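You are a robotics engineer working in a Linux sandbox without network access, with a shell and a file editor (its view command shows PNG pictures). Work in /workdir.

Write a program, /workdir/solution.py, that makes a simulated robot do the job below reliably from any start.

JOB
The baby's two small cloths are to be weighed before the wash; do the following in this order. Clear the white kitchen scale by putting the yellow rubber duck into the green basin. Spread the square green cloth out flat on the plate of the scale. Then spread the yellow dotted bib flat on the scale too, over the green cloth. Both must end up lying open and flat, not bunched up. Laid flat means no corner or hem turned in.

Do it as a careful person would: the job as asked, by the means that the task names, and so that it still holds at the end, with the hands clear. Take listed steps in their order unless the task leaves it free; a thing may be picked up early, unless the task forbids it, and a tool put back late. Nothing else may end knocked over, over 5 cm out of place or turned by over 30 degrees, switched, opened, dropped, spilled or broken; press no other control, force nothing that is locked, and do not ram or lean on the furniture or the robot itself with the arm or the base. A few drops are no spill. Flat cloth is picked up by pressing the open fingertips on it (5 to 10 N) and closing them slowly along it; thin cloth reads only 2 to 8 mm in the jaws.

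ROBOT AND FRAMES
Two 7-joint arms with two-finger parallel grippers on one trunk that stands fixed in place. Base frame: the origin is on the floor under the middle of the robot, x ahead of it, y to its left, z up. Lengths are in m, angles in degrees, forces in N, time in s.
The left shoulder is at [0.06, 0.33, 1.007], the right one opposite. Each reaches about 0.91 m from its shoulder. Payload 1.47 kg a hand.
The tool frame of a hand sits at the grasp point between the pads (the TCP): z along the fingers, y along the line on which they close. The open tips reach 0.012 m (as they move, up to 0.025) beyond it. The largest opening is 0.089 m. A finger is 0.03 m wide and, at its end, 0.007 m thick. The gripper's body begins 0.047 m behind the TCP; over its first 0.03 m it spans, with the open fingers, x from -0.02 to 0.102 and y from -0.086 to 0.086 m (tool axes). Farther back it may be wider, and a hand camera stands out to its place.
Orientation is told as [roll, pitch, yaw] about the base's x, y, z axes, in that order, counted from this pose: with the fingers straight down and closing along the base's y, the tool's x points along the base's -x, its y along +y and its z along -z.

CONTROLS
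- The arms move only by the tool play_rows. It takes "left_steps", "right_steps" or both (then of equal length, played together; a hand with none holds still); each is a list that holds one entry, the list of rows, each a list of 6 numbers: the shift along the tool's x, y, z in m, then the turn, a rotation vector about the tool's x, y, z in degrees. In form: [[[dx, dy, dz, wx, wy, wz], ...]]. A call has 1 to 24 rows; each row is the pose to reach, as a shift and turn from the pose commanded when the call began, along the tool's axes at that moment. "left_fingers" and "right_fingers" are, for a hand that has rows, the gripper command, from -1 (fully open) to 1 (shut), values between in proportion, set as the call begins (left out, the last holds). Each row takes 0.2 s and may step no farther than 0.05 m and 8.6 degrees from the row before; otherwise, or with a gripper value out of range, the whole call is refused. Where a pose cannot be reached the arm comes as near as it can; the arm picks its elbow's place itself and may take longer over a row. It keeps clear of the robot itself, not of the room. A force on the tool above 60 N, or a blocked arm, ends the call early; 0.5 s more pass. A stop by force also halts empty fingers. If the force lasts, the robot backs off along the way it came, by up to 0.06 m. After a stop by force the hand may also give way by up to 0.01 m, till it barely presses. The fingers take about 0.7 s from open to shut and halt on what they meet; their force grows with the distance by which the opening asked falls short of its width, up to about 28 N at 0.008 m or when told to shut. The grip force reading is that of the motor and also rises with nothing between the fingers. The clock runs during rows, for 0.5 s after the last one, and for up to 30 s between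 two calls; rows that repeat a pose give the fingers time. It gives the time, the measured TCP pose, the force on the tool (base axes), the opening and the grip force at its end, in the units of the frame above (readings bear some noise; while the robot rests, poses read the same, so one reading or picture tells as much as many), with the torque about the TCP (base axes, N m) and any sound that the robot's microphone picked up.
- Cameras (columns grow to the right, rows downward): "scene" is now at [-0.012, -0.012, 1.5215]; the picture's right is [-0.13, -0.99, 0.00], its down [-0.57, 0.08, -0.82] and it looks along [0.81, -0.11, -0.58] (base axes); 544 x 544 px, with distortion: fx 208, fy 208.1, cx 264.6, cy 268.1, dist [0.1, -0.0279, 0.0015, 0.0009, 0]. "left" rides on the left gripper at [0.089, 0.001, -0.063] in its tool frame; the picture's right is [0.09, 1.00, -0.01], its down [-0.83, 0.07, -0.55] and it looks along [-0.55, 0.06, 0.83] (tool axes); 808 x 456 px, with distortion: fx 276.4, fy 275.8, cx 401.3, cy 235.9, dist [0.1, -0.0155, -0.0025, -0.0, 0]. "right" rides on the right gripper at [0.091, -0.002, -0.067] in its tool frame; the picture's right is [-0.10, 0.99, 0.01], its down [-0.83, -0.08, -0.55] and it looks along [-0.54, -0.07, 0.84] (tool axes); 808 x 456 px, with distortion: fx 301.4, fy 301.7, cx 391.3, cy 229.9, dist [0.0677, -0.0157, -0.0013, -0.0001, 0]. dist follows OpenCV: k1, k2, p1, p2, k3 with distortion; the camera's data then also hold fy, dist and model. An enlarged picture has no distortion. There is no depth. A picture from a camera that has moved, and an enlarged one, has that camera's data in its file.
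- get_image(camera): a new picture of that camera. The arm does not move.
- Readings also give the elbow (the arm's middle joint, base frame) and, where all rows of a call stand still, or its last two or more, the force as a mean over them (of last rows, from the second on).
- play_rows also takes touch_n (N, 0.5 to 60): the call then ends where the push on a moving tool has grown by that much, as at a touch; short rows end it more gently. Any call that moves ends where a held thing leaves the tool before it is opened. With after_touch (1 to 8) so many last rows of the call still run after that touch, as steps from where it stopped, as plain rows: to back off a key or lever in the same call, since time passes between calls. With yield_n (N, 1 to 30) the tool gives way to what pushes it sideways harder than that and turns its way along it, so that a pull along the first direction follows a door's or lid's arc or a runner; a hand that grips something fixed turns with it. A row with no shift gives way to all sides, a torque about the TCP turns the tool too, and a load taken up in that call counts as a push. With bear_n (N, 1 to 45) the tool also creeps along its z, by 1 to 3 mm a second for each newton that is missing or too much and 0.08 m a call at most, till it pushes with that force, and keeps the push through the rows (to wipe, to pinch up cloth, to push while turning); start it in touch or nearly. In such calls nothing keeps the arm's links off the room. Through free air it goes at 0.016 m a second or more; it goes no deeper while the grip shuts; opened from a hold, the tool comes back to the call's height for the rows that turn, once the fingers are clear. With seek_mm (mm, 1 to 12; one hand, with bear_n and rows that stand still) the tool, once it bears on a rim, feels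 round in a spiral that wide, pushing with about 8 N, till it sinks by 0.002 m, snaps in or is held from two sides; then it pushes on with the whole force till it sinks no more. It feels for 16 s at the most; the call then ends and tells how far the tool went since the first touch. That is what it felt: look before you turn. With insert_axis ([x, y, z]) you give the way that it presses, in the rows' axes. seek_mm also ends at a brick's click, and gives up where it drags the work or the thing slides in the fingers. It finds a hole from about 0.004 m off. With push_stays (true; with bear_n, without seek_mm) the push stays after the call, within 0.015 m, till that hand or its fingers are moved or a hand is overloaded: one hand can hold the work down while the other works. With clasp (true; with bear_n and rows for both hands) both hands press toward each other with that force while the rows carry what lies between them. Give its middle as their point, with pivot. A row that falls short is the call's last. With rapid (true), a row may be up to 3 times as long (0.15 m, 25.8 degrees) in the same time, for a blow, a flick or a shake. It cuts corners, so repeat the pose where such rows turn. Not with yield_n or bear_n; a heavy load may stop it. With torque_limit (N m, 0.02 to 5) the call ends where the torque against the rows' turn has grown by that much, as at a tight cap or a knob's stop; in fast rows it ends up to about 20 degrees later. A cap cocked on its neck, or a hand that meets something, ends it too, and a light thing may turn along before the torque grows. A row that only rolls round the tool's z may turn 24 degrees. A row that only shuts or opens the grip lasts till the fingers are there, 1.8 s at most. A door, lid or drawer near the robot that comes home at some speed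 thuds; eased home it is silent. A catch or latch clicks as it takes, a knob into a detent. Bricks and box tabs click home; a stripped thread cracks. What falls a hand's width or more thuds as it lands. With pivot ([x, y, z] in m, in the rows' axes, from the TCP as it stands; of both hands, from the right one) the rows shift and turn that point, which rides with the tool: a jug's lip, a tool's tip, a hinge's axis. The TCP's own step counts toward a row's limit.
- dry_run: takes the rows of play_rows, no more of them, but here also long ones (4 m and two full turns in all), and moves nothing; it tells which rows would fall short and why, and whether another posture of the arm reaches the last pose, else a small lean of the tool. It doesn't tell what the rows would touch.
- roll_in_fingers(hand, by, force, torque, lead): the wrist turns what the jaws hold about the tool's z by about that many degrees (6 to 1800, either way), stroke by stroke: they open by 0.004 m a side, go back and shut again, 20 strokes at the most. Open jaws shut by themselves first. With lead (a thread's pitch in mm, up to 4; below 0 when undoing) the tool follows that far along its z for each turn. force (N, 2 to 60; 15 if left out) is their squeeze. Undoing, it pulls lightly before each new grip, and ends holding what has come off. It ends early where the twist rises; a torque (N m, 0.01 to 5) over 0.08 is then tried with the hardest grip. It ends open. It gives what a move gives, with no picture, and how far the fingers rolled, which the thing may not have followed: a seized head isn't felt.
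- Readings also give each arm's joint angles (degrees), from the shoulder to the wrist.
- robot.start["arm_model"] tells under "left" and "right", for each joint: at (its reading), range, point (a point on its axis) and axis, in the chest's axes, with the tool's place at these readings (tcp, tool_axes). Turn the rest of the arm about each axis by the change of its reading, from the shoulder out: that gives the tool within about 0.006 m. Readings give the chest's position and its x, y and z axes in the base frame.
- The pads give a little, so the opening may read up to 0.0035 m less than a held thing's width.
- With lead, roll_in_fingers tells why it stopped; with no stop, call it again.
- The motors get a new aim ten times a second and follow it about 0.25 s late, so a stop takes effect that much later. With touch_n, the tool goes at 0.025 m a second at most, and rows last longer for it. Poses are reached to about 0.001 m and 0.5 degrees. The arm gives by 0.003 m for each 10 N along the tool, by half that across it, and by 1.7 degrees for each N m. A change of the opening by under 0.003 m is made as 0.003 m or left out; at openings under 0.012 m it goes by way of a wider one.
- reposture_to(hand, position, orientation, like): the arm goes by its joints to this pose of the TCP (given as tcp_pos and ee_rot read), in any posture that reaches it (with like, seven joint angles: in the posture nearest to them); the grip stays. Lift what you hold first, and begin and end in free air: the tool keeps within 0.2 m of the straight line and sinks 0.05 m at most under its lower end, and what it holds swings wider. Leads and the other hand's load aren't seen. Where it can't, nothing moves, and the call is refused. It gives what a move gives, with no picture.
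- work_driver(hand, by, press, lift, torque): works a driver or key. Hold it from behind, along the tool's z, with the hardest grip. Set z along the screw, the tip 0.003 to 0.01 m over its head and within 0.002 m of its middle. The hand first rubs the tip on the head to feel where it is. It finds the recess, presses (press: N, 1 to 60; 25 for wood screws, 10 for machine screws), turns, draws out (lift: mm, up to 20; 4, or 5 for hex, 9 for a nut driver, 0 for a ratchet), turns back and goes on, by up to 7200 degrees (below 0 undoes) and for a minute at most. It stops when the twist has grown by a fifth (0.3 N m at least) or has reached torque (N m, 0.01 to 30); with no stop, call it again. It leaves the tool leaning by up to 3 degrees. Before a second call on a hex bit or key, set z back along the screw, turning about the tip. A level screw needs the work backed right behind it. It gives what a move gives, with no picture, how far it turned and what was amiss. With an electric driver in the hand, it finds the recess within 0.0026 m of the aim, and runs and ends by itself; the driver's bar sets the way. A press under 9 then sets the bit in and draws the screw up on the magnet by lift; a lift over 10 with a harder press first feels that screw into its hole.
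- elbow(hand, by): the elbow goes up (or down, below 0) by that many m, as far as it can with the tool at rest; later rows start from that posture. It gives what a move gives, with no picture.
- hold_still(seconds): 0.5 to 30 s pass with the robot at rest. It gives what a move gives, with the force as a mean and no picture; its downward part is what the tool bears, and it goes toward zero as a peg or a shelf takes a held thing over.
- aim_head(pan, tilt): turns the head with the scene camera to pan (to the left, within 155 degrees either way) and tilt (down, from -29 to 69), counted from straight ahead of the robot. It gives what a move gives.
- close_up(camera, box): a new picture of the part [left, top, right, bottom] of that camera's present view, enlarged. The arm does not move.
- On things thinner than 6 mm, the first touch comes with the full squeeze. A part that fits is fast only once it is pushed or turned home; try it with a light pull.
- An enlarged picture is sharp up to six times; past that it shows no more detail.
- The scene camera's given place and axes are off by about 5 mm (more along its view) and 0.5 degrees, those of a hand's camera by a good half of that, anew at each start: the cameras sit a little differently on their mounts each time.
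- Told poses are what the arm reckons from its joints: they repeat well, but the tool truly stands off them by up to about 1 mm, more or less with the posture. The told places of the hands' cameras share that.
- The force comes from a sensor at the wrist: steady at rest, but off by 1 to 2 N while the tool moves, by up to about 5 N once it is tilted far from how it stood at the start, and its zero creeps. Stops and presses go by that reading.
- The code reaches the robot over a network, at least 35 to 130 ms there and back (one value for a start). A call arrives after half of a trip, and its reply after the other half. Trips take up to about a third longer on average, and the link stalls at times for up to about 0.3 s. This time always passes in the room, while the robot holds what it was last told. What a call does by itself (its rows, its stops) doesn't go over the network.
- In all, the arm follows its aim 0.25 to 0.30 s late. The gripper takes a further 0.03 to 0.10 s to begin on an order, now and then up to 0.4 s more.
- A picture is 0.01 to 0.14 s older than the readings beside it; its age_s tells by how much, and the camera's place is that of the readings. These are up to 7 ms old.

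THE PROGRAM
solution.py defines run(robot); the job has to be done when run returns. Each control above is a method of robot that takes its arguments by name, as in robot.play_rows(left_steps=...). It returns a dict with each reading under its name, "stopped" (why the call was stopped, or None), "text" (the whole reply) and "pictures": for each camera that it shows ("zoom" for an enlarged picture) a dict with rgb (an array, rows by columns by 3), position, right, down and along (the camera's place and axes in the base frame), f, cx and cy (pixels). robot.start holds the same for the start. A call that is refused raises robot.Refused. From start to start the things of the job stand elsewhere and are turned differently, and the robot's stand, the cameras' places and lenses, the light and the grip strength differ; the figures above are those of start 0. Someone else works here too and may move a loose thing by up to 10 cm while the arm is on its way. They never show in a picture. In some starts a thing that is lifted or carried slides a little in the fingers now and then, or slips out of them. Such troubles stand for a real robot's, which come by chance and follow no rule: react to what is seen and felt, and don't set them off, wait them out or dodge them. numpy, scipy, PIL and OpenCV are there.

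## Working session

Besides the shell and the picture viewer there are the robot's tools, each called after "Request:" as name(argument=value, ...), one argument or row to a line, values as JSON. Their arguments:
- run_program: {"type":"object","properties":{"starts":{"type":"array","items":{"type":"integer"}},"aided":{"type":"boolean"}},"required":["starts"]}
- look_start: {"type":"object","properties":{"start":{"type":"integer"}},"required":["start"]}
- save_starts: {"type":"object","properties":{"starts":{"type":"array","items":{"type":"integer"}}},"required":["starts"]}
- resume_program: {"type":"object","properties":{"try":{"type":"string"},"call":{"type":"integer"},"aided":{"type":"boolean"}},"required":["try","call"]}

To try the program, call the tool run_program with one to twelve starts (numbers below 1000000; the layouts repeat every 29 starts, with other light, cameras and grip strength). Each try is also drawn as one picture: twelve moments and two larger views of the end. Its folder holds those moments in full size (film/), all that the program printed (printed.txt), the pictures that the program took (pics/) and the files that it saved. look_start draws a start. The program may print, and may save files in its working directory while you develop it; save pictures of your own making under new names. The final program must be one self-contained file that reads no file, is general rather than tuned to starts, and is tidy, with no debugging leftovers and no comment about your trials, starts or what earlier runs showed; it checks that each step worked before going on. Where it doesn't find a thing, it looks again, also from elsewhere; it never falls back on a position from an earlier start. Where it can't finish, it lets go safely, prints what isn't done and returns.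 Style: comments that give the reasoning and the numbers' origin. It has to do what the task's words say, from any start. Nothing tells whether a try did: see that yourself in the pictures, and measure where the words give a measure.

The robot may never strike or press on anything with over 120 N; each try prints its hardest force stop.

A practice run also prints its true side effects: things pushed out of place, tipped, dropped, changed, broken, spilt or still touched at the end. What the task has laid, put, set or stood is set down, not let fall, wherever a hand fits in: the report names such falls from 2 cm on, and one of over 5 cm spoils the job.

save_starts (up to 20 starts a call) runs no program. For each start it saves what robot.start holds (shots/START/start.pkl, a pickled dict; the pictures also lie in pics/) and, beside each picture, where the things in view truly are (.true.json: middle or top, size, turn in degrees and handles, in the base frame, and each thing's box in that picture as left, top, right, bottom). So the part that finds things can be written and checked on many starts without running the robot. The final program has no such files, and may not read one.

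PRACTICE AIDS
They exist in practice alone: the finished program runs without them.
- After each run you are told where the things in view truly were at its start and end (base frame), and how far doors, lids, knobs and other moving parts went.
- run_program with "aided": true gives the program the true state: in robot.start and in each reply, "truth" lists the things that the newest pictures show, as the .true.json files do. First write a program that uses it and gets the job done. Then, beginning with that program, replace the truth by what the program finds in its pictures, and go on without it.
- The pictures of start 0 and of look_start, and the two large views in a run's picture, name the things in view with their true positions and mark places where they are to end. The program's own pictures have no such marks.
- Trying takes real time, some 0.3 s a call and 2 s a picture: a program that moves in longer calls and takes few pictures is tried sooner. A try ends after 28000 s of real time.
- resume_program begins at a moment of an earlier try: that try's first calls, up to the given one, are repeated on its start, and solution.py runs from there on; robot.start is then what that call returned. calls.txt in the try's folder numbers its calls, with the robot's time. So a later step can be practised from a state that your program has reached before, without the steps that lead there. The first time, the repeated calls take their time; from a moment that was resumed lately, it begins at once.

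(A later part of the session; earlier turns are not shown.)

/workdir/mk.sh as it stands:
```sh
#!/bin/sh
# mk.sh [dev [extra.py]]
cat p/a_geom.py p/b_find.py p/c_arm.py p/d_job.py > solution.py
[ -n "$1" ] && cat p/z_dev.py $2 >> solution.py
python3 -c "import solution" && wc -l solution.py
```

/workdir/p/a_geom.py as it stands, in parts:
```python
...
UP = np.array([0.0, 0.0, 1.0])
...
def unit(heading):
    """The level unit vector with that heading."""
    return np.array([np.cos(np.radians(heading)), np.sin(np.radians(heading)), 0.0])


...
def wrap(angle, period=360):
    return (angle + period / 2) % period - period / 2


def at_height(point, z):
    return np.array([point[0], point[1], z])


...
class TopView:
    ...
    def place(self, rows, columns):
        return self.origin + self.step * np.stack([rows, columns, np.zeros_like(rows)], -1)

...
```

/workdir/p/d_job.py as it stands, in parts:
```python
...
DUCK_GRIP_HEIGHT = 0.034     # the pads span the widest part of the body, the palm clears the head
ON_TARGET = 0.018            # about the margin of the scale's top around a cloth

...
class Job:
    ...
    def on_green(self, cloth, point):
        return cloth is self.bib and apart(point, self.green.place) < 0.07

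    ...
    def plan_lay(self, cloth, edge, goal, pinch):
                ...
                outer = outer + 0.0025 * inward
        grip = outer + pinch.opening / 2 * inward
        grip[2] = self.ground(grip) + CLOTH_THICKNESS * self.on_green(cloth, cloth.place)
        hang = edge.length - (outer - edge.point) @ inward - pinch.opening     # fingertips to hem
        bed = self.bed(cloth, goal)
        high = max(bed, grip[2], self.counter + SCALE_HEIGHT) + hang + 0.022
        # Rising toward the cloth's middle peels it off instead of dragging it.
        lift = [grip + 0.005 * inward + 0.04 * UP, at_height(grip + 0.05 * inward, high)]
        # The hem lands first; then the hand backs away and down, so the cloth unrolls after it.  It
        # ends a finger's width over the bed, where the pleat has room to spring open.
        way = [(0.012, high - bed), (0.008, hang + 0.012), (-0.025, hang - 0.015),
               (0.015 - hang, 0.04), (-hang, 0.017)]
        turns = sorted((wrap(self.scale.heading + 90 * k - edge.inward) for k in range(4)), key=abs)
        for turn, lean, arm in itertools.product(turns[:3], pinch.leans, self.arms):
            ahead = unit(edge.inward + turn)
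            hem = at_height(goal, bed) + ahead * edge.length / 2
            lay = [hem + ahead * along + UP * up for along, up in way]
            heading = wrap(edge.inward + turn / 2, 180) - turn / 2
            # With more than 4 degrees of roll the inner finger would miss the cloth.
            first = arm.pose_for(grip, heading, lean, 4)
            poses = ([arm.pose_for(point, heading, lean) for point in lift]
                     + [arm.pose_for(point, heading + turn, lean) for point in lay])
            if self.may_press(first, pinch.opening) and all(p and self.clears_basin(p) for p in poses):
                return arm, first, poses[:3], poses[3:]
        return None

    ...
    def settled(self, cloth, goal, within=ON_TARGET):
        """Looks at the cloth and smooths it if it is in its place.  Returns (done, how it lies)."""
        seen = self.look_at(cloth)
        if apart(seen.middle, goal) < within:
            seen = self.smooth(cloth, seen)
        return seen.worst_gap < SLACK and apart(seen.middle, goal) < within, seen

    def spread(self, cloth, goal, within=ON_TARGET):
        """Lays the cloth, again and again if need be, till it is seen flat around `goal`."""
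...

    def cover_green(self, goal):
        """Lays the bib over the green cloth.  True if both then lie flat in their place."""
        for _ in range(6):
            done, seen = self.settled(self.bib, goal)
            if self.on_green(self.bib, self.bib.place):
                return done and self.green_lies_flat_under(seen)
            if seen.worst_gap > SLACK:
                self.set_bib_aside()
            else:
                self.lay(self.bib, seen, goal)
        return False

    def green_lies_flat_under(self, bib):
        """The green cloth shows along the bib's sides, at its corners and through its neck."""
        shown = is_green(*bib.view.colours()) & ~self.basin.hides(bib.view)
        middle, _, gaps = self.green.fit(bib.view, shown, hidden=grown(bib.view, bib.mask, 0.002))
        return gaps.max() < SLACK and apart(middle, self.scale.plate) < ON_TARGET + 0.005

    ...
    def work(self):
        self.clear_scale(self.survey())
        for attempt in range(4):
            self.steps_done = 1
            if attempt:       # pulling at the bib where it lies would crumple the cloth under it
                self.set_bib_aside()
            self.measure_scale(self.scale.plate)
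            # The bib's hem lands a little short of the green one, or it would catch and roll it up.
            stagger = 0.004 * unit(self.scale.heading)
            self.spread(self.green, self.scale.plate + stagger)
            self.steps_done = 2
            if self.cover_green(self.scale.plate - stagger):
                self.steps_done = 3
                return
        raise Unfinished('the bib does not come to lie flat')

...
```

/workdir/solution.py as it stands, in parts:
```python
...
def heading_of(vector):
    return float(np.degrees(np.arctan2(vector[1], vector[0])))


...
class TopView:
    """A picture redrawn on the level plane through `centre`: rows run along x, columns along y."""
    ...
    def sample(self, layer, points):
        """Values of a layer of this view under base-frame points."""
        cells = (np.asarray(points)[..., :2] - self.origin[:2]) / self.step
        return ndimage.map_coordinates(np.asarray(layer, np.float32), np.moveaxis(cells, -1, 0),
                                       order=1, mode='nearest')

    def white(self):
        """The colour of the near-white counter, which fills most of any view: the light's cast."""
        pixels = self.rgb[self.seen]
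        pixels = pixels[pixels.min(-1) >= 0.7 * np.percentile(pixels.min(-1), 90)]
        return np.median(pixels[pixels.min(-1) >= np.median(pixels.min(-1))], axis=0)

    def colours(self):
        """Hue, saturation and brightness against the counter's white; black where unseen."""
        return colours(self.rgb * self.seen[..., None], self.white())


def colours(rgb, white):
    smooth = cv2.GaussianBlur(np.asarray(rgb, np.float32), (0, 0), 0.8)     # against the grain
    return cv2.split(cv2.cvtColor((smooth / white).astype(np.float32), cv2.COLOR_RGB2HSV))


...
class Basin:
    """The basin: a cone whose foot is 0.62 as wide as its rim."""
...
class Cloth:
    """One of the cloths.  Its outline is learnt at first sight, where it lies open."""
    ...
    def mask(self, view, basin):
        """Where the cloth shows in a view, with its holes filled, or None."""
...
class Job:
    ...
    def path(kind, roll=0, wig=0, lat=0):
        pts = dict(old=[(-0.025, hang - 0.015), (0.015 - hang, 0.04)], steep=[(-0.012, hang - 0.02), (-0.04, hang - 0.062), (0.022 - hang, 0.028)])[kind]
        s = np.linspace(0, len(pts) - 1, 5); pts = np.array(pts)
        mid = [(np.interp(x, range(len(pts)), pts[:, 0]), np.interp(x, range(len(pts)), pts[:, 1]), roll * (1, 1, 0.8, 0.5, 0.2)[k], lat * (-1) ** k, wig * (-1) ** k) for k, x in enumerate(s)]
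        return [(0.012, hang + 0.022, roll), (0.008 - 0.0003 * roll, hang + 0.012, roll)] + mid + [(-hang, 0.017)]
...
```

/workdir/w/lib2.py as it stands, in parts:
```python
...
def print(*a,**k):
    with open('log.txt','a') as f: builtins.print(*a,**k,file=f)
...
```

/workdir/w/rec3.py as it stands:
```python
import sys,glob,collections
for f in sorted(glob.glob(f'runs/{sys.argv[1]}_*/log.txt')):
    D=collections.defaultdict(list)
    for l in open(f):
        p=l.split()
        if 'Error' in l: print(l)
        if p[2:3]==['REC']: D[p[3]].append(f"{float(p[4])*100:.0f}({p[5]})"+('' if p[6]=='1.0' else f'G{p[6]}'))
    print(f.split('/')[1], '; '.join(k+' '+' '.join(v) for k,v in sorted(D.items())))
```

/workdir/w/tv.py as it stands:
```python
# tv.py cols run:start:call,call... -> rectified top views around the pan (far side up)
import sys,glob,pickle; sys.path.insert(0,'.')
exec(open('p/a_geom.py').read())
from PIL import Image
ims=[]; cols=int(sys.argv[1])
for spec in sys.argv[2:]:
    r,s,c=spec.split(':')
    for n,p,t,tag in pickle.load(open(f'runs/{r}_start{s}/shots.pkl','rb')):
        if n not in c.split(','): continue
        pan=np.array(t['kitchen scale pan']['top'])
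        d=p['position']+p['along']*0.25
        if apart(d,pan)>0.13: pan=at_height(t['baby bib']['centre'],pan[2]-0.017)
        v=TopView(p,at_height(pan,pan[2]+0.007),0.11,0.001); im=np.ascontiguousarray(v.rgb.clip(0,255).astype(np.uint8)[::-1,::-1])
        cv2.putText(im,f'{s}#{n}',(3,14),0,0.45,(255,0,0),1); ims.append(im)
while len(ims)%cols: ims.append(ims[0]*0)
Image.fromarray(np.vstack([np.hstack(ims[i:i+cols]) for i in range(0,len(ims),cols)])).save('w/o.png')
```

Request:
resume_program(
  try="013_start10",
  call=84,
  aided=true,
)

```text
start 10: the program ran to its end; ended at 368 s after 102 calls; force stops 0; side effects: bib is still touched; picture: runs/023_start10/film.png
truly, at the start (base frame, m): rubber duck middle [0.482, 0.062, 0.819], turned -66.0 degrees; drip basin middle [0.521, -0.191, 0.813], turned -75.0 degrees; wiping cloth middle [0.669, 0.068, 0.769], its own corners [[0.601, 0.135, 0.769], [0.603, 0.005, 0.769], [0.733, 0.003, 0.771], [0.731, 0.133, 0.769]], 100% lying open; kitchen scale pan top [0.482, 0.062, 0.783], turned -66.0 degrees; baby bib middle [0.656, 0.229, 0.769], its own corners [[0.589, 0.274, 0.769], [0.604, 0.174, 0.769], [0.726, 0.186, 0.769], [0.711, 0.286, 0.769]], 100% lying open; kitchen scale middle [0.466, 0.056, 0.774], turned -66.0 degrees; kitchen scale tare button middle [0.413, -0.025, 0.784], slid to -0.0 (shut 0.0, open 0.002); heated roller middle [0.672, 0.325, 0.794], turned -93.0 degrees
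truly, at the end (base frame, m): rubber duck middle [0.525, -0.183, 0.805], turned -97.0 degrees; drip basin middle [0.522, -0.191, 0.813], turned -75.0 degrees; wiping cloth middle [0.38, 0.024, 0.778], its own corners [[0.333, 0.069, 0.731], [0.385, -0.024, 0.78], [0.456, -0.018, 0.788], [0.41, 0.104, 0.786]], 79% lying open; kitchen scale pan top [0.482, 0.062, 0.783], turned -66.0 degrees; baby bib middle [0.449, 0.051, 0.887], its own corners [[0.418, 0.092, 0.937], [0.459, 0.01, 0.945], [0.472, 0.002, 0.829], [0.429, 0.088, 0.824]], 17% lying open; kitchen scale middle [0.466, 0.056, 0.774], turned -66.0 degrees; heated roller middle [0.672, 0.325, 0.794], turned -93.0 degrees; baby clothes washer timer middle [0.676, -0.232, 0.804], turned to 0.0 degrees (shut 0.0, open 270.0); heated roller middle [0.796, 0.278, 0.846], turned -85.0 degrees
truly, parts that move: kitchen scale tare button slides from 0 (shut) to 2 (open) mm: -0 at the start, -0 to -0 on the way, -0 at the end; roller heater switch turns from 0 (shut) to 18 (open) degrees: -0 at the start, -0 to -0 on the way, -0 at the end; baby clothes washer timer turns from 0 (shut) to 270 (open) degrees: 0 at the start, 0 to 0 on the way, 0 at the end; baby clothes washer lid turns from 0 (shut) to 100 (open) degrees: -0 at the start, -0 to -0 on the way, -0 at the end; top right drawer unit drawer slides from 0 (shut) to 468 (open) mm: 0 at the start, 0 to 0 on the way, 0 at the end
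```

Request:
resume_program(
  try="013_start9",
  call=55,
  aided=true,
)

```text
start 9: the program ran to its end; ended at 334 s after 102 calls; force stops 0; side effects: bib is still touched; picture: runs/024_start9/film.png
truly, at the start (base frame, m): rubber duck middle [0.599, -0.046, 0.803], turned -77.0 degrees; drip basin middle [0.597, -0.302, 0.798], turned -106.0 degrees; wiping cloth middle [0.792, -0.048, 0.754], its own corners [[0.732, 0.024, 0.754], [0.723, -0.105, 0.755], [0.85, -0.118, 0.756], [0.859, 0.01, 0.754]], 100% lying open; kitchen scale pan top [0.599, -0.046, 0.768], turned -77.0 degrees; baby bib middle [0.794, 0.111, 0.754], its own corners [[0.732, 0.16, 0.754], [0.738, 0.061, 0.754], [0.859, 0.063, 0.754], [0.853, 0.162, 0.754]], 100% lying open; kitchen scale tare button middle [0.517, -0.118, 0.769], slid to -0.0 (shut 0.0, open 0.002); kitchen scale middle [0.583, -0.05, 0.76], turned -77.0 degrees
truly, at the end (base frame, m): rubber duck middle [0.596, -0.296, 0.79], turned -77.0 degrees; drip basin middle [0.597, -0.302, 0.798], turned -106.0 degrees; wiping cloth middle [0.539, -0.062, 0.771], its own corners [[0.474, 0.005, 0.771], [0.476, -0.121, 0.763], [0.6, -0.127, 0.773], [0.602, 0.0, 0.771]], 100% lying open; kitchen scale pan top [0.599, -0.046, 0.768], turned -77.0 degrees; baby bib middle [0.591, -0.049, 0.866], its own corners [[0.568, -0.004, 0.915], [0.573, -0.088, 0.917], [0.599, -0.094, 0.807], [0.587, -0.009, 0.805]], 26% lying open; kitchen scale middle [0.583, -0.05, 0.76], turned -77.0 degrees; kitchen scale tare button middle [0.517, -0.118, 0.769], slid to -0.0 (shut 0.0, open 0.002); baby clothes washer timer middle [0.774, -0.344, 0.789], turned to 0.0 degrees (shut 0.0, open 270.0);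 heated roller middle [0.834, 0.281, 0.779], turned -90.0 degrees; baby clothes washer lid middle [0.919, -0.343, 0.994], turned to -0.0 degrees (shut 0.0, open 100.0)
truly, parts that move: kitchen scale tare button slides from 0 (shut) to 2 (open) mm: -0 at the start, -0 to -0 on the way, -0 at the end; roller heater switch turns from 0 (shut) to 18 (open) degrees: -0 at the start, -0 to -0 on the way, -0 at the end; baby clothes washer timer turns from 0 (shut) to 270 (open) degrees: 0 at the start, 0 to 0 on the way, 0 at the end; ultrasonic cleaner lid turns from 0 (shut) to 100 (open) degrees: -0 at the start, -0 to -0 on the way, -0 at the end; baby clothes washer lid turns from 0 (shut) to 100 (open) degrees: -0 at the start, -0 to -0 on the way, -0 at the end; top right drawer unit drawer slides from 0 (shut) to 462 (open) mm: 0 at the start, 0 to 0 on the way, 0 at the end
```

```bash
cd /workdir && python3 w/rec3.py '02[34]'
```

```text
023_start10 FFsteep0 86(-13)G0.88 86(-12)G0.82; FFsteep5 86(-20)G0.9 88(-17)G0.87; NNsteep0 93(-5)G0.87 91(-8)G0.79; NNsteep5 93(-11)G0.88 93(-11)G0.82; Nlate10 90(-16) 85(-13)G0.94 87(-13)G0.88; Nsteep0 91(-7) 88(-3)G0.97 88(-3)G0.96; Nsteep10 91(-17) 84(-5)G0.98 88(-5)G0.96; Nsteep5 87(0) 86(-6)G0.96 89(-7)G0.92
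024_start9 FFsteep0 85(-8) 85(-9); FFsteep5 83(-15) 81(-15); NNsteep0 93(-3) 92(-4); NNsteep5 91(-11) 92(-9); Nlate10 83(-14) 84(-13)G0.94 87(-11)G0.92; Nsteep0 89(-5) 86(-4) 86(-1)G0.99; Nsteep10 87(-16) 84(0)G0.98 82(0)G0.99; Nsteep5 87(-2)G0.98 81(-2)G0.99 87(-3)G0.97
```

```bash
cd /workdir && python3 - <<'E'
d=open('p/d_job.py').read()
i=d.index("        # The hem lands first; then"); j=d.index("            heading = wrap(edge.inward + turn / 2")
d=d[:i]+'''        # As (along, up) from where the hem is to lie.  The hem lands first and the cloth is let
        # down steeply till it bends; then the hand backs away, so that it unrolls.  The way ends a
        # finger's width over the bed, where the pleat has room to spring open.
        down = [(0.012, high - bed), (0.008, hang + 0.012), (-0.012, hang - 0.02),
                (-0.04, hang - 0.062), (0.022 - hang, 0.028), (-0.002 - hang, 0.017)]
        up_again = [(0.015 - hang, 0.05), (-0.025, hang), (-0.01, hang + 0.03)]
        to_hem = edge.length / 2
        if self.on_green(cloth, goal):      # a hem that lands beyond the green one would roll it up
            to_hem = min(to_hem, self.green.size.min() / 2 - 0.005)
        turns = sorted((wrap(self.scale.heading + 90 * k - edge.inward) for k in range(4)), key=abs)
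        for turn, lean, arm in itertools.product(turns[:3], pinch.leans, self.arms):
            # The sides of a hanging cloth curl toward its underside, and it would land as an arch
            # and kink.  Laying it down the other way first, without letting go, takes that out.
            ahead, middle = unit(edge.inward + turn), at_height(goal, bed)
            lay = ([middle - (to_hem + along) * ahead + up * UP for along, up in down + up_again]
                   + [middle + (to_hem + along) * ahead + up * UP for along, up in down])
'''+d[j:]
d=d.replace('''    def cover_green(self, goal):
        """Lays the bib over the green cloth.  True if both then lie flat in their place."""
        for _ in range(6):
            done, seen = self.settled(self.bib, goal)
''','''    def cover_green(self):
        """Lays the bib over the green cloth.  True if both then lie flat in their place."""
        for _ in range(6):
            done, seen = self.settled(self.bib, self.scale.plate, ON_TARGET + 0.01)
''').replace("self.lay(self.bib, seen, goal)\n        return False","self.lay(self.bib, seen, self.green.place)\n        return False")
d=d.replace('''            # The bib's hem lands a little short of the green one, or it would catch and roll it up.
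            stagger = 0.004 * unit(self.scale.heading)
            self.spread(self.green, self.scale.plate + stagger)
''','''            # The bib will lie 0.01 nearer than the green cloth; half of that centres the pair.
            self.spread(self.green, self.scale.plate + 0.005 * unit(self.scale.heading))
''').replace("self.cover_green(self.scale.plate - stagger)","self.cover_green()")
d=d.replace("ON_TARGET = 0.018            # about","ON_TARGET = 0.015            # about").replace("ON_TARGET + 0.005","ON_TARGET + 0.01")
open('p/d_job.py','w').write(d)
E
./mk.sh dev
```

```text
1093 solution.py
```

Request:
run_program(
  starts=[9,10,38,39,32,37,30,35],
  aided=true,
)

```text
start 9: the program ran to its end; ended at 154 s after 68 calls; force stops 0; side effects: none; picture: runs/025_start9/film.png
truly, at the start (base frame, m): rubber duck middle [0.599, -0.046, 0.803], turned -77.0 degrees; drip basin middle [0.597, -0.302, 0.798], turned -106.0 degrees; wiping cloth middle [0.792, -0.048, 0.754], its own corners [[0.732, 0.024, 0.754], [0.723, -0.105, 0.755], [0.85, -0.118, 0.756], [0.859, 0.01, 0.754]], 100% lying open; kitchen scale pan top [0.599, -0.046, 0.768], turned -77.0 degrees; baby bib middle [0.794, 0.111, 0.754], its own corners [[0.732, 0.16, 0.754], [0.738, 0.061, 0.754], [0.859, 0.063, 0.754], [0.853, 0.162, 0.754]], 100% lying open; kitchen scale tare button middle [0.517, -0.118, 0.769], slid to -0.0 (shut 0.0, open 0.002); kitchen scale middle [0.583, -0.05, 0.76], turned -77.0 degrees
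truly, at the end (base frame, m): rubber duck middle [0.596, -0.295, 0.79], turned -77.0 degrees; drip basin middle [0.597, -0.302, 0.798], turned -106.0 degrees; wiping cloth middle [0.6, -0.049, 0.771], its own corners [[0.525, 0.006, 0.771], [0.545, -0.119, 0.771], [0.671, -0.104, 0.773], [0.652, 0.023, 0.771]], 100% lying open; kitchen scale pan top [0.599, -0.046, 0.768], turned -77.0 degrees; baby bib middle [0.589, -0.054, 0.777], its own corners [[0.525, -0.014, 0.776], [0.54, -0.109, 0.776], [0.659, -0.092, 0.776], [0.635, 0.0, 0.779]], 100% lying open; kitchen scale tare button middle [0.517, -0.118, 0.769], slid to -0.0 (shut 0.0, open 0.002); baby clothes washer timer middle [0.774, -0.344, 0.789], turned to 0.0 degrees (shut 0.0, open 270.0)
truly, parts that move: kitchen scale tare button slides from 0 (shut) to 2 (open) mm: -0 at the start, -0 to -0 on the way, -0 at the end; baby clothes washer timer turns from 0 (shut) to 270 (open) degrees: 0 at the start, 0 to 0 on the way, 0 at the end; roller heater switch turns from 0 (shut) to 18 (open) degrees: -0 at the start, -0 to -0 on the way, -0 at the end; baby clothes washer lid turns from 0 (shut) to 100 (open) degrees: -0 at the start, -0 to -0 on the way, -0 at the end; top right drawer unit drawer slides from 0 (shut) to 462 (open) mm: 0 at the start, 0 to 0 on the way, 0 at the end; second right drawer unit drawer slides from 0 (shut) to 462 (open) mm: 0 at the start, 0 to 0 on the way, 0 at the end; third right drawer unit drawer slides from 0 (shut) to 462 (open) mm: 0 at the start, 0 to 0 on the way, 0 at the end; ultrasonic cleaner start button slides from 0 (shut) to 4 (open) mm: -0 at the start, -0 to -0 on the way, -0 at the end
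Done.

start 10: the program ran to its end; ended at 281 s after 145 calls; force stops 0; side effects: none; picture: runs/025_start10/film.png
truly, at the start (base frame, m): rubber duck middle [0.482, 0.062, 0.819], turned -66.0 degrees; drip basin middle [0.521, -0.191, 0.813], turned -75.0 degrees; wiping cloth middle [0.669, 0.068, 0.769], its own corners [[0.601, 0.135, 0.769], [0.603, 0.005, 0.769], [0.733, 0.003, 0.771], [0.731, 0.133, 0.769]], 100% lying open; kitchen scale pan top [0.482, 0.062, 0.783], turned -66.0 degrees; baby bib middle [0.656, 0.229, 0.769], its own corners [[0.589, 0.274, 0.769], [0.604, 0.174, 0.769], [0.726, 0.186, 0.769], [0.711, 0.286, 0.769]], 100% lying open; kitchen scale middle [0.466, 0.056, 0.774], turned -66.0 degrees; kitchen scale tare button middle [0.413, -0.025, 0.784], slid to -0.0 (shut 0.0, open 0.002); heated roller middle [0.672, 0.325, 0.794], turned -93.0 degrees
truly, at the end (base frame, m): rubber duck middle [0.524, -0.182, 0.805], turned -93.0 degrees; drip basin middle [0.522, -0.191, 0.813], turned -75.0 degrees; wiping cloth middle [0.478, 0.059, 0.786], its own corners [[0.389, 0.091, 0.786], [0.446, -0.026, 0.786], [0.561, 0.029, 0.789], [0.504, 0.142, 0.796]], 100% lying open; kitchen scale pan top [0.482, 0.062, 0.783], turned -66.0 degrees; baby bib middle [0.464, 0.052, 0.791], its own corners [[0.39, 0.08, 0.791], [0.425, -0.011, 0.788], [0.539, 0.026, 0.791], [0.506, 0.118, 0.791]], 100% lying open; teething ring middle [0.603, 0.473, 0.772]; heated roller middle [0.681, 0.405, 0.794], turned -85.0 degrees; heated roller middle [0.672, 0.325, 0.794], turned -93.0 degrees; folded glasses middle [0.619, 0.608, 0.785], turned -85.0 degrees; baby clothes washer timer middle [0.676, -0.232, 0.804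], turned to 0.0 degrees (shut 0.0, open 270.0); ultrasonic cleaner start button middle [0.702, 0.573, 0.796], slid to -0.0 (shut 0.0, open 0.004); heated roller middle [0.782, 0.419, 0.846], turned -85.0 degrees; heated roller middle [0.789, 0.348, 0.846], turned -85.0 degrees
truly, parts that move: kitchen scale tare button slides from 0 (shut) to 2 (open) mm: -0 at the start, -0 to -0 on the way, -0 at the end; ultrasonic cleaner start button slides from 0 (shut) to 4 (open) mm: -0 at the start, -0 to -0 on the way, -0 at the end; baby clothes washer timer turns from 0 (shut) to 270 (open) degrees: 0 at the start, 0 to 0 on the way, 0 at the end; roller heater switch turns from 0 (shut) to 18 (open) degrees: -0 at the start, -0 to -0 on the way, -0 at the end; baby clothes washer lid turns from 0 (shut) to 100 (open) degrees: -0 at the start, -0 to -0 on the way, -0 at the end; top right drawer unit drawer slides from 0 (shut) to 468 (open) mm: 0 at the start, 0 to 0 on the way, 0 at the end; second right drawer unit drawer slides from 0 (shut) to 468 (open) mm: 0 at the start, 0 to 0 on the way, 0 at the end
Done.

start 38: the program ran to its end; ended at 238 s after 98 calls; force stops 0; side effects: none; picture: runs/025_start38/film.png
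truly, at the start (base frame, m): rubber duck middle [0.599, -0.046, 0.803], turned -77.0 degrees; drip basin middle [0.597, -0.302, 0.798], turned -106.0 degrees; wiping cloth middle [0.792, -0.048, 0.754], its own corners [[0.732, 0.024, 0.754], [0.723, -0.105, 0.755], [0.85, -0.118, 0.756], [0.859, 0.01, 0.754]], 100% lying open; kitchen scale pan top [0.599, -0.046, 0.768], turned -77.0 degrees; baby bib middle [0.794, 0.111, 0.754], its own corners [[0.732, 0.16, 0.754], [0.738, 0.061, 0.754], [0.859, 0.063, 0.754], [0.853, 0.162, 0.754]], 100% lying open; kitchen scale tare button middle [0.517, -0.118, 0.769], slid to -0.0 (shut 0.0, open 0.002); kitchen scale middle [0.583, -0.05, 0.76], turned -77.0 degrees
truly, at the end (base frame, m): rubber duck middle [0.594, -0.299, 0.79], turned -76.0 degrees; drip basin middle [0.597, -0.302, 0.798], turned -106.0 degrees; wiping cloth middle [0.611, -0.039, 0.771], its own corners [[0.528, 0.005, 0.771], [0.567, -0.117, 0.771], [0.69, -0.083, 0.773], [0.651, 0.039, 0.771]], 100% lying open; kitchen scale pan top [0.599, -0.046, 0.768], turned -77.0 degrees; baby bib middle [0.596, -0.049, 0.776], its own corners [[0.53, -0.007, 0.776], [0.547, -0.103, 0.774], [0.666, -0.09, 0.777], [0.649, 0.008, 0.776]], 100% lying open; kitchen scale tare button middle [0.517, -0.118, 0.769], slid to -0.0 (shut 0.0, open 0.002); baby clothes washer timer middle [0.774, -0.344, 0.789], turned to 0.0 degrees (shut 0.0, open 270.0)
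truly, parts that move: kitchen scale tare button slides from 0 (shut) to 2 (open) mm: -0 at the start, -0 to -0 on the way, -0 at the end; baby clothes washer timer turns from 0 (shut) to 270 (open) degrees: 0 at the start, 0 to 0 on the way, 0 at the end; roller heater switch turns from 0 (shut) to 18 (open) degrees: -0 at the start, -0 to -0 on the way, -0 at the end; baby clothes washer lid turns from 0 (shut) to 100 (open) degrees: -0 at the start, -0 to -0 on the way, -0 at the end; top right drawer unit drawer slides from 0 (shut) to 462 (open) mm: 0 at the start, 0 to 0 on the way, 0 at the end; second right drawer unit drawer slides from 0 (shut) to 462 (open) mm: 0 at the start, 0 to 0 on the way, 0 at the end; third right drawer unit drawer slides from 0 (shut) to 462 (open) mm: 0 at the start, 0 to 0 on the way, 0 at the end; ultrasonic cleaner start button slides from 0 (shut) to 4 (open) mm: -0 at the start, -0 to -0 on the way, -0 at the end
Done.

start 39: the program ran to its end; ended at 151 s after 68 calls; force stops 0; side effects: none; picture: runs/025_start39/film.png
truly, at the start (base frame, m): rubber duck middle [0.482, 0.062, 0.819], turned -66.0 degrees; drip basin middle [0.521, -0.191, 0.813], turned -75.0 degrees; wiping cloth middle [0.669, 0.068, 0.769], its own corners [[0.601, 0.135, 0.769], [0.603, 0.005, 0.769], [0.733, 0.003, 0.771], [0.731, 0.133, 0.769]], 100% lying open; kitchen scale pan top [0.482, 0.062, 0.783], turned -66.0 degrees; baby bib middle [0.656, 0.229, 0.769], its own corners [[0.589, 0.274, 0.769], [0.604, 0.174, 0.769], [0.726, 0.186, 0.769], [0.711, 0.286, 0.769]], 100% lying open; kitchen scale tare button middle [0.413, -0.025, 0.784], slid to -0.0 (shut 0.0, open 0.002); kitchen scale middle [0.466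, 0.056, 0.774], turned -66.0 degrees
truly, at the end (base frame, m): rubber duck middle [0.517, -0.184, 0.805], turned -66.0 degrees; drip basin middle [0.521, -0.191, 0.813], turned -75.0 degrees; wiping cloth middle [0.488, 0.063, 0.786], its own corners [[0.399, 0.098, 0.786], [0.453, -0.021, 0.786], [0.572, 0.029, 0.788], [0.519, 0.148, 0.786]], 100% lying open; kitchen scale pan top [0.482, 0.062, 0.783], turned -66.0 degrees; baby bib middle [0.473, 0.057, 0.792], its own corners [[0.396, 0.082, 0.79], [0.438, -0.01, 0.789], [0.551, 0.034, 0.791], [0.51, 0.126, 0.791]], 100% lying open; teething ring middle [0.603, 0.473, 0.772]; heated roller middle [0.681, 0.405, 0.794], turned -85.0 degrees; heated roller middle [0.672, 0.325, 0.794], turned -93.0 degrees; folded glasses middle [0.619, 0.608, 0.785], turned -85.0 degrees; baby clothes washer timer middle [0.676, -0.232, 0.804], turned to 0.0 degrees (shut 0.0, open 270.0); ultrasonic cleaner start button middle [0.702, 0.573, 0.796], slid to -0.0 (shut 0.0, open 0.004); heated roller middle [0.782, 0.419, 0.846], turned -85.0 degrees; heated roller middle [0.789, 0.348, 0.846], turned -85.0 degrees
truly, parts that move: kitchen scale tare button slides from 0 (shut) to 2 (open) mm: -0 at the start, -0 to -0 on the way, -0 at the end; baby clothes washer timer turns from 0 (shut) to 270 (open) degrees: 0 at the start, 0 to 0 on the way, 0 at the end; ultrasonic cleaner start button slides from 0 (shut) to 4 (open) mm: -0 at the start, -0 to -0 on the way, -0 at the end; roller heater switch turns from 0 (shut) to 18 (open) degrees: -0 at the start, -0 to -0 on the way, -0 at the end; baby clothes washer lid turns from 0 (shut) to 100 (open) degrees: -0 at the start, -0 to -0 on the way, -0 at the end; top right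 drawer unit drawer slides from 0 (shut) to 468 (open) mm: 0 at the start, 0 to 0 on the way, 0 at the end; second right drawer unit drawer slides from 0 (shut) to 468 (open) mm: 0 at the start, 0 to 0 on the way, 0 at the end
Done.

start 32: the program ran to its end; ended at 150 s after 75 calls; force stops 0; side effects: none; picture: runs/025_start32/film.png
truly, at the start (base frame, m): rubber duck middle [0.504, -0.004, 0.801], turned -74.0 degrees; drip basin middle [0.502, -0.231, 0.796], turned 11.0 degrees; wiping cloth middle [0.684, 0.01, 0.753], its own corners [[0.618, 0.075, 0.753], [0.621, -0.053, 0.753], [0.747, -0.054, 0.755], [0.745, 0.073, 0.753]], 100% lying open; kitchen scale pan top [0.504, -0.004, 0.767], turned -74.0 degrees; baby bib middle [0.671, 0.166, 0.753], its own corners [[0.605, 0.21, 0.753], [0.621, 0.112, 0.753], [0.74, 0.125, 0.753], [0.724, 0.222, 0.753]], 100% lying open; kitchen scale tare button middle [0.426, -0.08, 0.768], slid to -0.0 (shut 0.0, open 0.002); kitchen scale middle [0.488, -0.008, 0.758], turned -74.0 degrees
truly, at the end (base frame, m): rubber duck middle [0.502, -0.224, 0.789], turned -76.0 degrees; drip basin middle [0.502, -0.231, 0.796], turned 11.0 degrees; wiping cloth middle [0.508, -0.008, 0.77], its own corners [[0.432, 0.045, 0.769], [0.456, -0.08, 0.769], [0.58, -0.06, 0.772], [0.557, 0.065, 0.77]], 100% lying open; kitchen scale pan top [0.504, -0.004, 0.767], turned -74.0 degrees; baby bib middle [0.492, -0.015, 0.775], its own corners [[0.423, 0.02, 0.772], [0.448, -0.074, 0.774], [0.564, -0.049, 0.774], [0.539, 0.045, 0.774]], 100% lying open; teething ring middle [0.618, 0.405, 0.756]; folded glasses middle [0.633, 0.536, 0.769], turned -84.0 degrees; heated roller middle [0.695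, 0.338, 0.778], turned -84.0 degrees; baby clothes washer timer middle [0.693, -0.284, 0.787], turned to 0.0 degrees (shut 0.0, open 270.0); ultrasonic cleaner start button middle [0.714, 0.502, 0.78], slid to -0.0 (shut 0.0, open 0.004); heated roller middle [0.701, 0.274, 0.778], turned -84.0 degrees; kitchen scale tare button middle [0.426, -0.08, 0.768], slid to -0.0 (shut 0.0, open 0.002); measuring jug middle [0.604, 0.737, 0.817], turned -84.0 degrees; ultrasonic cleaner lid middle [0.781, 0.579, 0.86], turned to -0.0 degrees (shut 0.0, open 100.0); heated roller middle [0.793, 0.353, 0.829], turned -84.0 degrees
truly, parts that move: kitchen scale tare button slides from 0 (shut) to 2 (open) mm: -0 at the start, -0 to -0 on the way, -0 at the end; ultrasonic cleaner start button slides from 0 (shut) to 4 (open) mm: -0 at the start, -0 to -0 on the way, -0 at the end; ultrasonic cleaner lid turns from 0 (shut) to 100 (open) degrees: -0 at the start, -0 to -0 on the way, -0 at the end; baby clothes washer timer turns from 0 (shut) to 270 (open) degrees: 0 at the start, 0 to 0 on the way, 0 at the end; roller heater switch turns from 0 (shut) to 18 (open) degrees: -0 at the start, -0 to -0 on the way, -0 at the end; baby clothes washer lid turns from 0 (shut) to 100 (open) degrees: -0 at the start, -0 to -0 on the way, -0 at the end; top right drawer unit drawer slides from 0 (shut) to 457 (open) mm: 0 at the start, 0 to 0 on the way, 0 at the end; second right drawer unit drawer slides from 0 (shut) to 457 (open) mm: 0 at the start, 0 to 0 on the way, 0 at the end
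Done.

start 37: the program ran to its end; ended at 141 s after 68 calls; force stops 0; side effects: none; picture: runs/025_start37/film.png
truly, at the start (base frame, m): rubber duck middle [0.509, 0.123, 0.809], turned -76.0 degrees; drip basin middle [0.504, -0.104, 0.804], turned -89.0 degrees; wiping cloth middle [0.687, 0.147, 0.76], its own corners [[0.624, 0.215, 0.76], [0.621, 0.087, 0.76], [0.747, 0.08, 0.762], [0.751, 0.208, 0.76]], 100% lying open; kitchen scale pan top [0.509, 0.123, 0.774], turned -76.0 degrees; baby bib middle [0.682, 0.305, 0.76], its own corners [[0.618, 0.351, 0.76], [0.629, 0.253, 0.76], [0.749, 0.26, 0.76], [0.738, 0.358, 0.76]], 100% lying open; kitchen scale tare button middle [0.428, 0.05, 0.775], slid to -0.0 (shut 0.0, open 0.002); kitchen scale middle [0.493, 0.119, 0.766], turned -76.0 degrees; baby clothes washer timer middle [0.682, -0.148, 0.794], turned to 0.0 degrees (shut 0.0, open 270.0)
truly, at the end (base frame, m): rubber duck middle [0.503, -0.092, 0.796], turned -76.0 degrees; drip basin middle [0.504, -0.104, 0.804], turned -89.0 degrees; wiping cloth middle [0.512, 0.127, 0.777], its own corners [[0.432, 0.175, 0.777], [0.464, 0.052, 0.777], [0.588, 0.079, 0.779], [0.557, 0.203, 0.777]], 100% lying open; kitchen scale pan top [0.509, 0.123, 0.774], turned -76.0 degrees; baby bib middle [0.497, 0.127, 0.783], its own corners [[0.425, 0.158, 0.78], [0.456, 0.065, 0.781], [0.571, 0.097, 0.782], [0.54, 0.19, 0.782]], 100% lying open; teething ring middle [0.64, 0.546, 0.763]; heated roller middle [0.705, 0.41, 0.785], turned -77.0 degrees; heated roller middle [0.714, 0.476, 0.785], turned -87.0 degrees; kitchen scale middle [0.493, 0.119, 0.766], turned -76.0 degrees; folded glasses middle [0.661, 0.677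, 0.776], turned -87.0 degrees
truly, parts that move: kitchen scale tare button slides from 0 (shut) to 2 (open) mm: -0 at the start, -0 to -0 on the way, -0 at the end; baby clothes washer timer turns from 0 (shut) to 270 (open) degrees: 0 at the start, 0 to 0 on the way, 0 at the end; roller heater switch turns from 0 (shut) to 18 (open) degrees: -0 at the start, -0 to -0 on the way, -0 at the end; baby clothes washer lid turns from 0 (shut) to 100 (open) degrees: -0 at the start, -0 to -0 on the way, -0 at the end; top right drawer unit drawer slides from 0 (shut) to 459 (open) mm: 0 at the start, 0 to 0 on the way, 0 at the end; second right drawer unit drawer slides from 0 (shut) to 459 (open) mm: 0 at the start, 0 to 0 on the way, 0 at the end; ultrasonic cleaner start button slides from 0 (shut) to 4 (open) mm: -0 at the start, -0 to -0 on the way, -0 at the end
Done.

start 30: the program ran to its end; ended at 190 s after 92 calls; force stops 0; side effects: none; picture: runs/025_start30/film.png
truly, at the start (base frame, m): rubber duck middle [0.532, 0.129, 0.82], turned -96.0 degrees; drip basin middle [0.587, -0.12, 0.815], turned 115.0 degrees; wiping cloth middle [0.729, 0.133, 0.77], its own corners [[0.663, 0.202, 0.77], [0.663, 0.071, 0.77], [0.792, 0.067, 0.772], [0.793, 0.197, 0.77]], 100% lying open; kitchen scale pan top [0.532, 0.129, 0.784], turned -96.0 degrees; baby bib middle [0.72, 0.295, 0.77], its own corners [[0.654, 0.342, 0.77], [0.667, 0.241, 0.77], [0.79, 0.251, 0.77], [0.777, 0.351, 0.77]], 100% lying open; kitchen scale tare button middle [0.428, 0.087, 0.785], slid to -0.0 (shut 0.0, open 0.002); kitchen scale middle [0.515, 0.131, 0.776], turned -96.0 degrees
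truly, at the end (base frame, m): rubber duck middle [0.591, -0.111, 0.807], turned -97.0 degrees; drip basin middle [0.587, -0.12, 0.815], turned 115.0 degrees; wiping cloth middle [0.535, 0.118, 0.787], its own corners [[0.479, 0.196, 0.787], [0.461, 0.066, 0.788], [0.588, 0.043, 0.789], [0.608, 0.171, 0.787]], 100% lying open; kitchen scale pan top [0.532, 0.129, 0.784], turned -96.0 degrees; baby bib middle [0.525, 0.116, 0.793], its own corners [[0.471, 0.175, 0.792], [0.463, 0.076, 0.793], [0.583, 0.057, 0.793], [0.589, 0.156, 0.792]], 100% lying open; teething ring middle [0.673, 0.542, 0.774]; kitchen scale middle [0.515, 0.131, 0.776], turned -96.0 degrees; heated roller middle [0.726, 0.397, 0.796], turned -97.0 degrees; kitchen scale tare button middle [0.428, 0.087, 0.785], slid to -0.0 (shut 0.0, open 0.002); heated roller middle [0.749, 0.471, 0.796], turned -86.0 degrees
truly, parts that move: kitchen scale tare button slides from 0 (shut) to 2 (open) mm: -0 at the start, -0 to -0 on the way, -0 at the end; roller heater switch turns from 0 (shut) to 18 (open) degrees: -0 at the start, -0 to -0 on the way, -0 at the end; baby clothes washer lid turns from 0 (shut) to 100 (open) degrees: -0 at the start, -0 to -0 on the way, -0 at the end; baby clothes washer timer turns from 0 (shut) to 270 (open) degrees: 0 at the start, 0 to 0 on the way, 0 at the end; top right drawer unit drawer slides from 0 (shut) to 470 (open) mm: 0 at the start, 0 to 0 on the way, 0 at the end; second right drawer unit drawer slides from 0 (shut) to 470 (open) mm: 0 at the start, 0 to 0 on the way, 0 at the end; third right drawer unit drawer slides from 0 (shut) to 470 (open) mm: 0 at the start, 0 to 0 on the way, 0 at the end; ultrasonic cleaner start button slides from 0 (shut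) to 4 (open) mm: -0 at the start, -0 to -0 on the way, -0 at the end
Done.

start 35: the program ran to its end; ended at 194 s after 89 calls; force stops 0; side effects: none; picture: runs/025_start35/film.png
truly, at the start (base frame, m): rubber duck middle [0.56, 0.164, 0.803], turned -84.0 degrees; drip basin middle [0.562, -0.048, 0.798], turned -89.0 degrees; wiping cloth middle [0.741, 0.193, 0.755], its own corners [[0.674, 0.258, 0.755], [0.678, 0.131, 0.755], [0.804, 0.131, 0.757], [0.801, 0.257, 0.755]], 100% lying open; kitchen scale pan top [0.56, 0.164, 0.769], turned -84.0 degrees; baby bib middle [0.727, 0.35, 0.755], its own corners [[0.661, 0.393, 0.755], [0.677, 0.296, 0.755], [0.796, 0.309, 0.755], [0.78, 0.406, 0.755]], 100% lying open; kitchen scale tare button middle [0.469, 0.104, 0.77], slid to -0.0 (shut 0.0, open 0.002); kitchen scale middle [0.543, 0.162, 0.76], turned -84.0 degrees
truly, at the end (base frame, m): rubber duck middle [0.564, -0.035, 0.79], turned -87.0 degrees; drip basin middle [0.562, -0.048, 0.798], turned -89.0 degrees; wiping cloth middle [0.563, 0.165, 0.772], its own corners [[0.494, 0.226, 0.771], [0.503, 0.1, 0.771], [0.629, 0.104, 0.773], [0.62, 0.231, 0.771]], 100% lying open; kitchen scale pan top [0.56, 0.164, 0.769], turned -84.0 degrees; baby bib middle [0.548, 0.16, 0.777], its own corners [[0.488, 0.211, 0.775], [0.491, 0.113, 0.775], [0.61, 0.111, 0.776], [0.607, 0.208, 0.776]], 100% lying open; kitchen scale middle [0.543, 0.162, 0.76], turned -84.0 degrees; kitchen scale tare button middle [0.469, 0.104, 0.77], slid to -0.0 (shut 0.0, open 0.002); teething ring middle [0.673, 0.587, 0.758]; heated roller middle [0.756, 0.457, 0.78], turned -84.0 degrees; heated roller middle [0.749, 0.521, 0.78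], turned -84.0 degrees
truly, parts that move: kitchen scale tare button slides from 0 (shut) to 2 (open) mm: -0 at the start, -0 to -0 on the way, -0 at the end; roller heater switch turns from 0 (shut) to 18 (open) degrees: -0 at the start, -0 to -0 on the way, -0 at the end; baby clothes washer timer turns from 0 (shut) to 270 (open) degrees: 0 at the start, 0 to 0 on the way, 0 at the end; baby clothes washer lid turns from 0 (shut) to 100 (open) degrees: -0 at the start, -0 to -0 on the way, -0 at the end; top right drawer unit drawer slides from 0 (shut) to 456 (open) mm: 0 at the start, 0 to 0 on the way, 0 at the end; second right drawer unit drawer slides from 0 (shut) to 456 (open) mm: 0 at the start, 0 to 0 on the way, 0 at the end; third right drawer unit drawer slides from 0 (shut) to 456 (open) mm: 0 at the start, 0 to 0 on the way, 0 at the end; ultrasonic cleaner lid turns from 0 (shut) to 100 (open) degrees: -0 at the start, -0 to -0 on the way, -0 at the end
Done.
```

```bash
cd /workdir && python3 w/lg.py 025
```

```text
10: dz+2 d- Dslip D G p<l0 w4.0> #73g:g27/0.88/t19/9,-6 p #81g:g22/0.97/t14/8,-4 p #89g:g23/0.97/t14/6,-3 p #97g:g22/0.98/t12/7,-3 p<l114 w6.8> #111g:g5/1.0/t13/-1,0 B p<l7 w4.4> #128b:g21/1.0/t11/-13,-2 p #136b:g21/1.0/t11/-19,-1 p #144b:g5/1.0/t10/-19,-1 OK |
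30: dz+3 d- D G p<l-1 w3.5> #58g:g3/1.0/t7/2,-2 B p<l6 w4.5> #75b:g11/1.0/t17/-5,-6 p #83b:g9/1.0/t16/-5,-13 p #91b:g4/1.0/t11/-4,-14 OK |
32: dz+2 d- D G p<l1 w4.0> #58g:g1/1.0/t7/1,-4 B p<l8 w4.4> #74b:g3/1.0/t11/-13,-7 OK |
35: dz+2 d- D G p<l1 w4.0> #58g:g36/0.82/t21/-14,2 p<l-88 w6.5> #72g:g2/1.0/t7/2,1 B p<l8 w4.3> #88b:g2/1.0/t12/-11,-2 OK |
37: dz+3 D G p<l-2 w3.6> #50g:g2/1.0/t7/2,4 B p<l5 w4.5> #67b:g3/1.0/t12/-10,7 OK |
38: dz+2 D G p<r-6 w4.1> #52g:g32/0.81/t15/-17,-3 p<l6 w3.5> #66g:g33/0.82/t15/-14,-0 p<l-79 w4.9> #80g:g3/1.0/t7/12,5 B p<l2 w4.3> #97b:g2/1.0/t11/-1,-2 OK |
39: dz+3 D G p<l0 w4.0> #50g:g2/1.0/t7/4,1 B p<l7 w4.5> #67b:g2/1.0/t12/-9,-0 OK |
9: dz+2 D G p<r-5 w3.2> #51g:g4/1.0/t7/-2,-2 B p<l2 w8.1> #67b:g8/1.0/t22/-11,-5 OK |
```

```bash
cd /workdir && python3 w/tv.py 6 025:10:73,97,111,128,136,144 025:35:58 025:38:52 025:30:75,91 025:9:67 025:38:97
```

```text
(no output)
```

View /workdir/w/o.png

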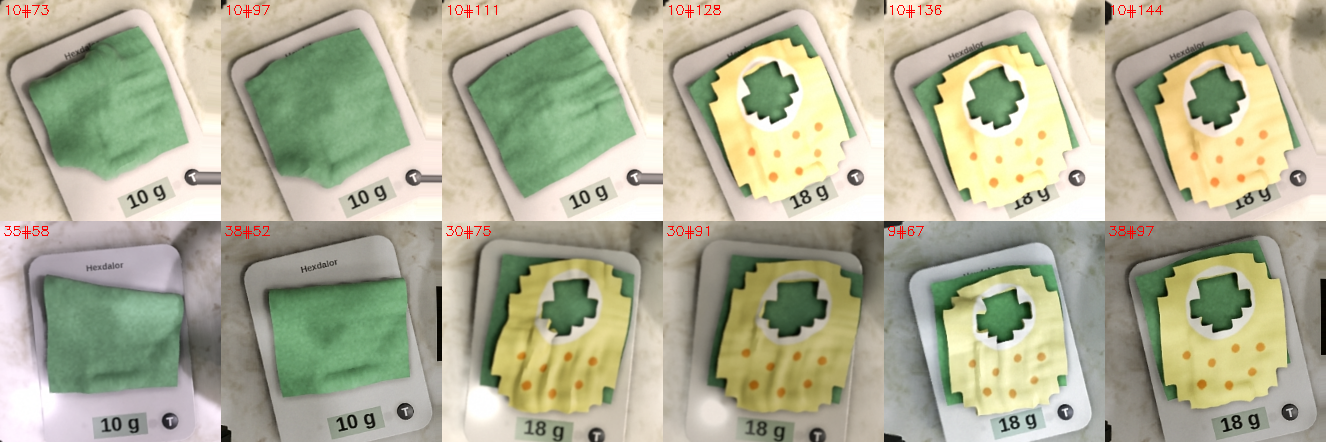

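```bash
cd /workdir && cat > w/t13.py <<'E'
import sys,glob,pickle; sys.path.insert(0,'.')
from solution import *
from PIL import Image
ims=[]
for spec in sys.argv[1:]:
    r,s,c=spec.split(':'); B=Cloth('b',45,0.17,0.016,None)
    for n,p,t,tag in pickle.load(open(f'runs/{r}_start{s}/shots.pkl','rb')):
        if n!=c: continue
        z=np.ravel(t['drip basin']['foot_top_z'])[0]; bas=Basin(at_height(t['drip basin']['centre'],z),0.12); pan=np.array(t['kitchen scale pan']['top'])
        v=TopView(p,at_height(pan,pan[2]+0.007),0.16,0.001); m=B.mask(v,bas); h,sa,va=v.colours(); print(v.white())
        im=v.rgb.clip(0,255).astype(np.uint8); cv2.drawContours(im,cv2.findContours(m.astype(np.uint8),cv2.RETR_LIST,cv2.CHAIN_APPROX_NONE)[0],-1,(0,0,255),1)
        ch=np.dstack([(sa*va*700).clip(0,255).astype(np.uint8)]*3); st=((v.rgb-190)*3.9).clip(0,255).astype(np.uint8)
        ims.append(np.hstack([x[50:270,50:270][::-1,::-1] for x in(im,ch,st)]))
        c=np.array(t['baby bib']['own_corners'][1]); 
        for d in(-0.012,0.008,0.03): q=c+d*unit(heading_of(pan-c)); print([int(v.sample(v.rgb[...,k],q[None])[0]) for k in range(3)],end=' ')
Image.fromarray(np.hstack(ims)).save('w/o.png')
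E
python3 w/t13.py 025:10:128 013:10:176
```

```text
[254.05664 242.3125  216.01758]
[255, 246, 236] [254, 254, 215] [254, 254, 198] Traceback (most recent call last):
  File "/workdir/w/t13.py", line 8, in <module>
    if n!=c: continue
       ^^^^
ValueError: The truth value of an array with more than one element is ambiguous. Use a.any() or a.all()
```

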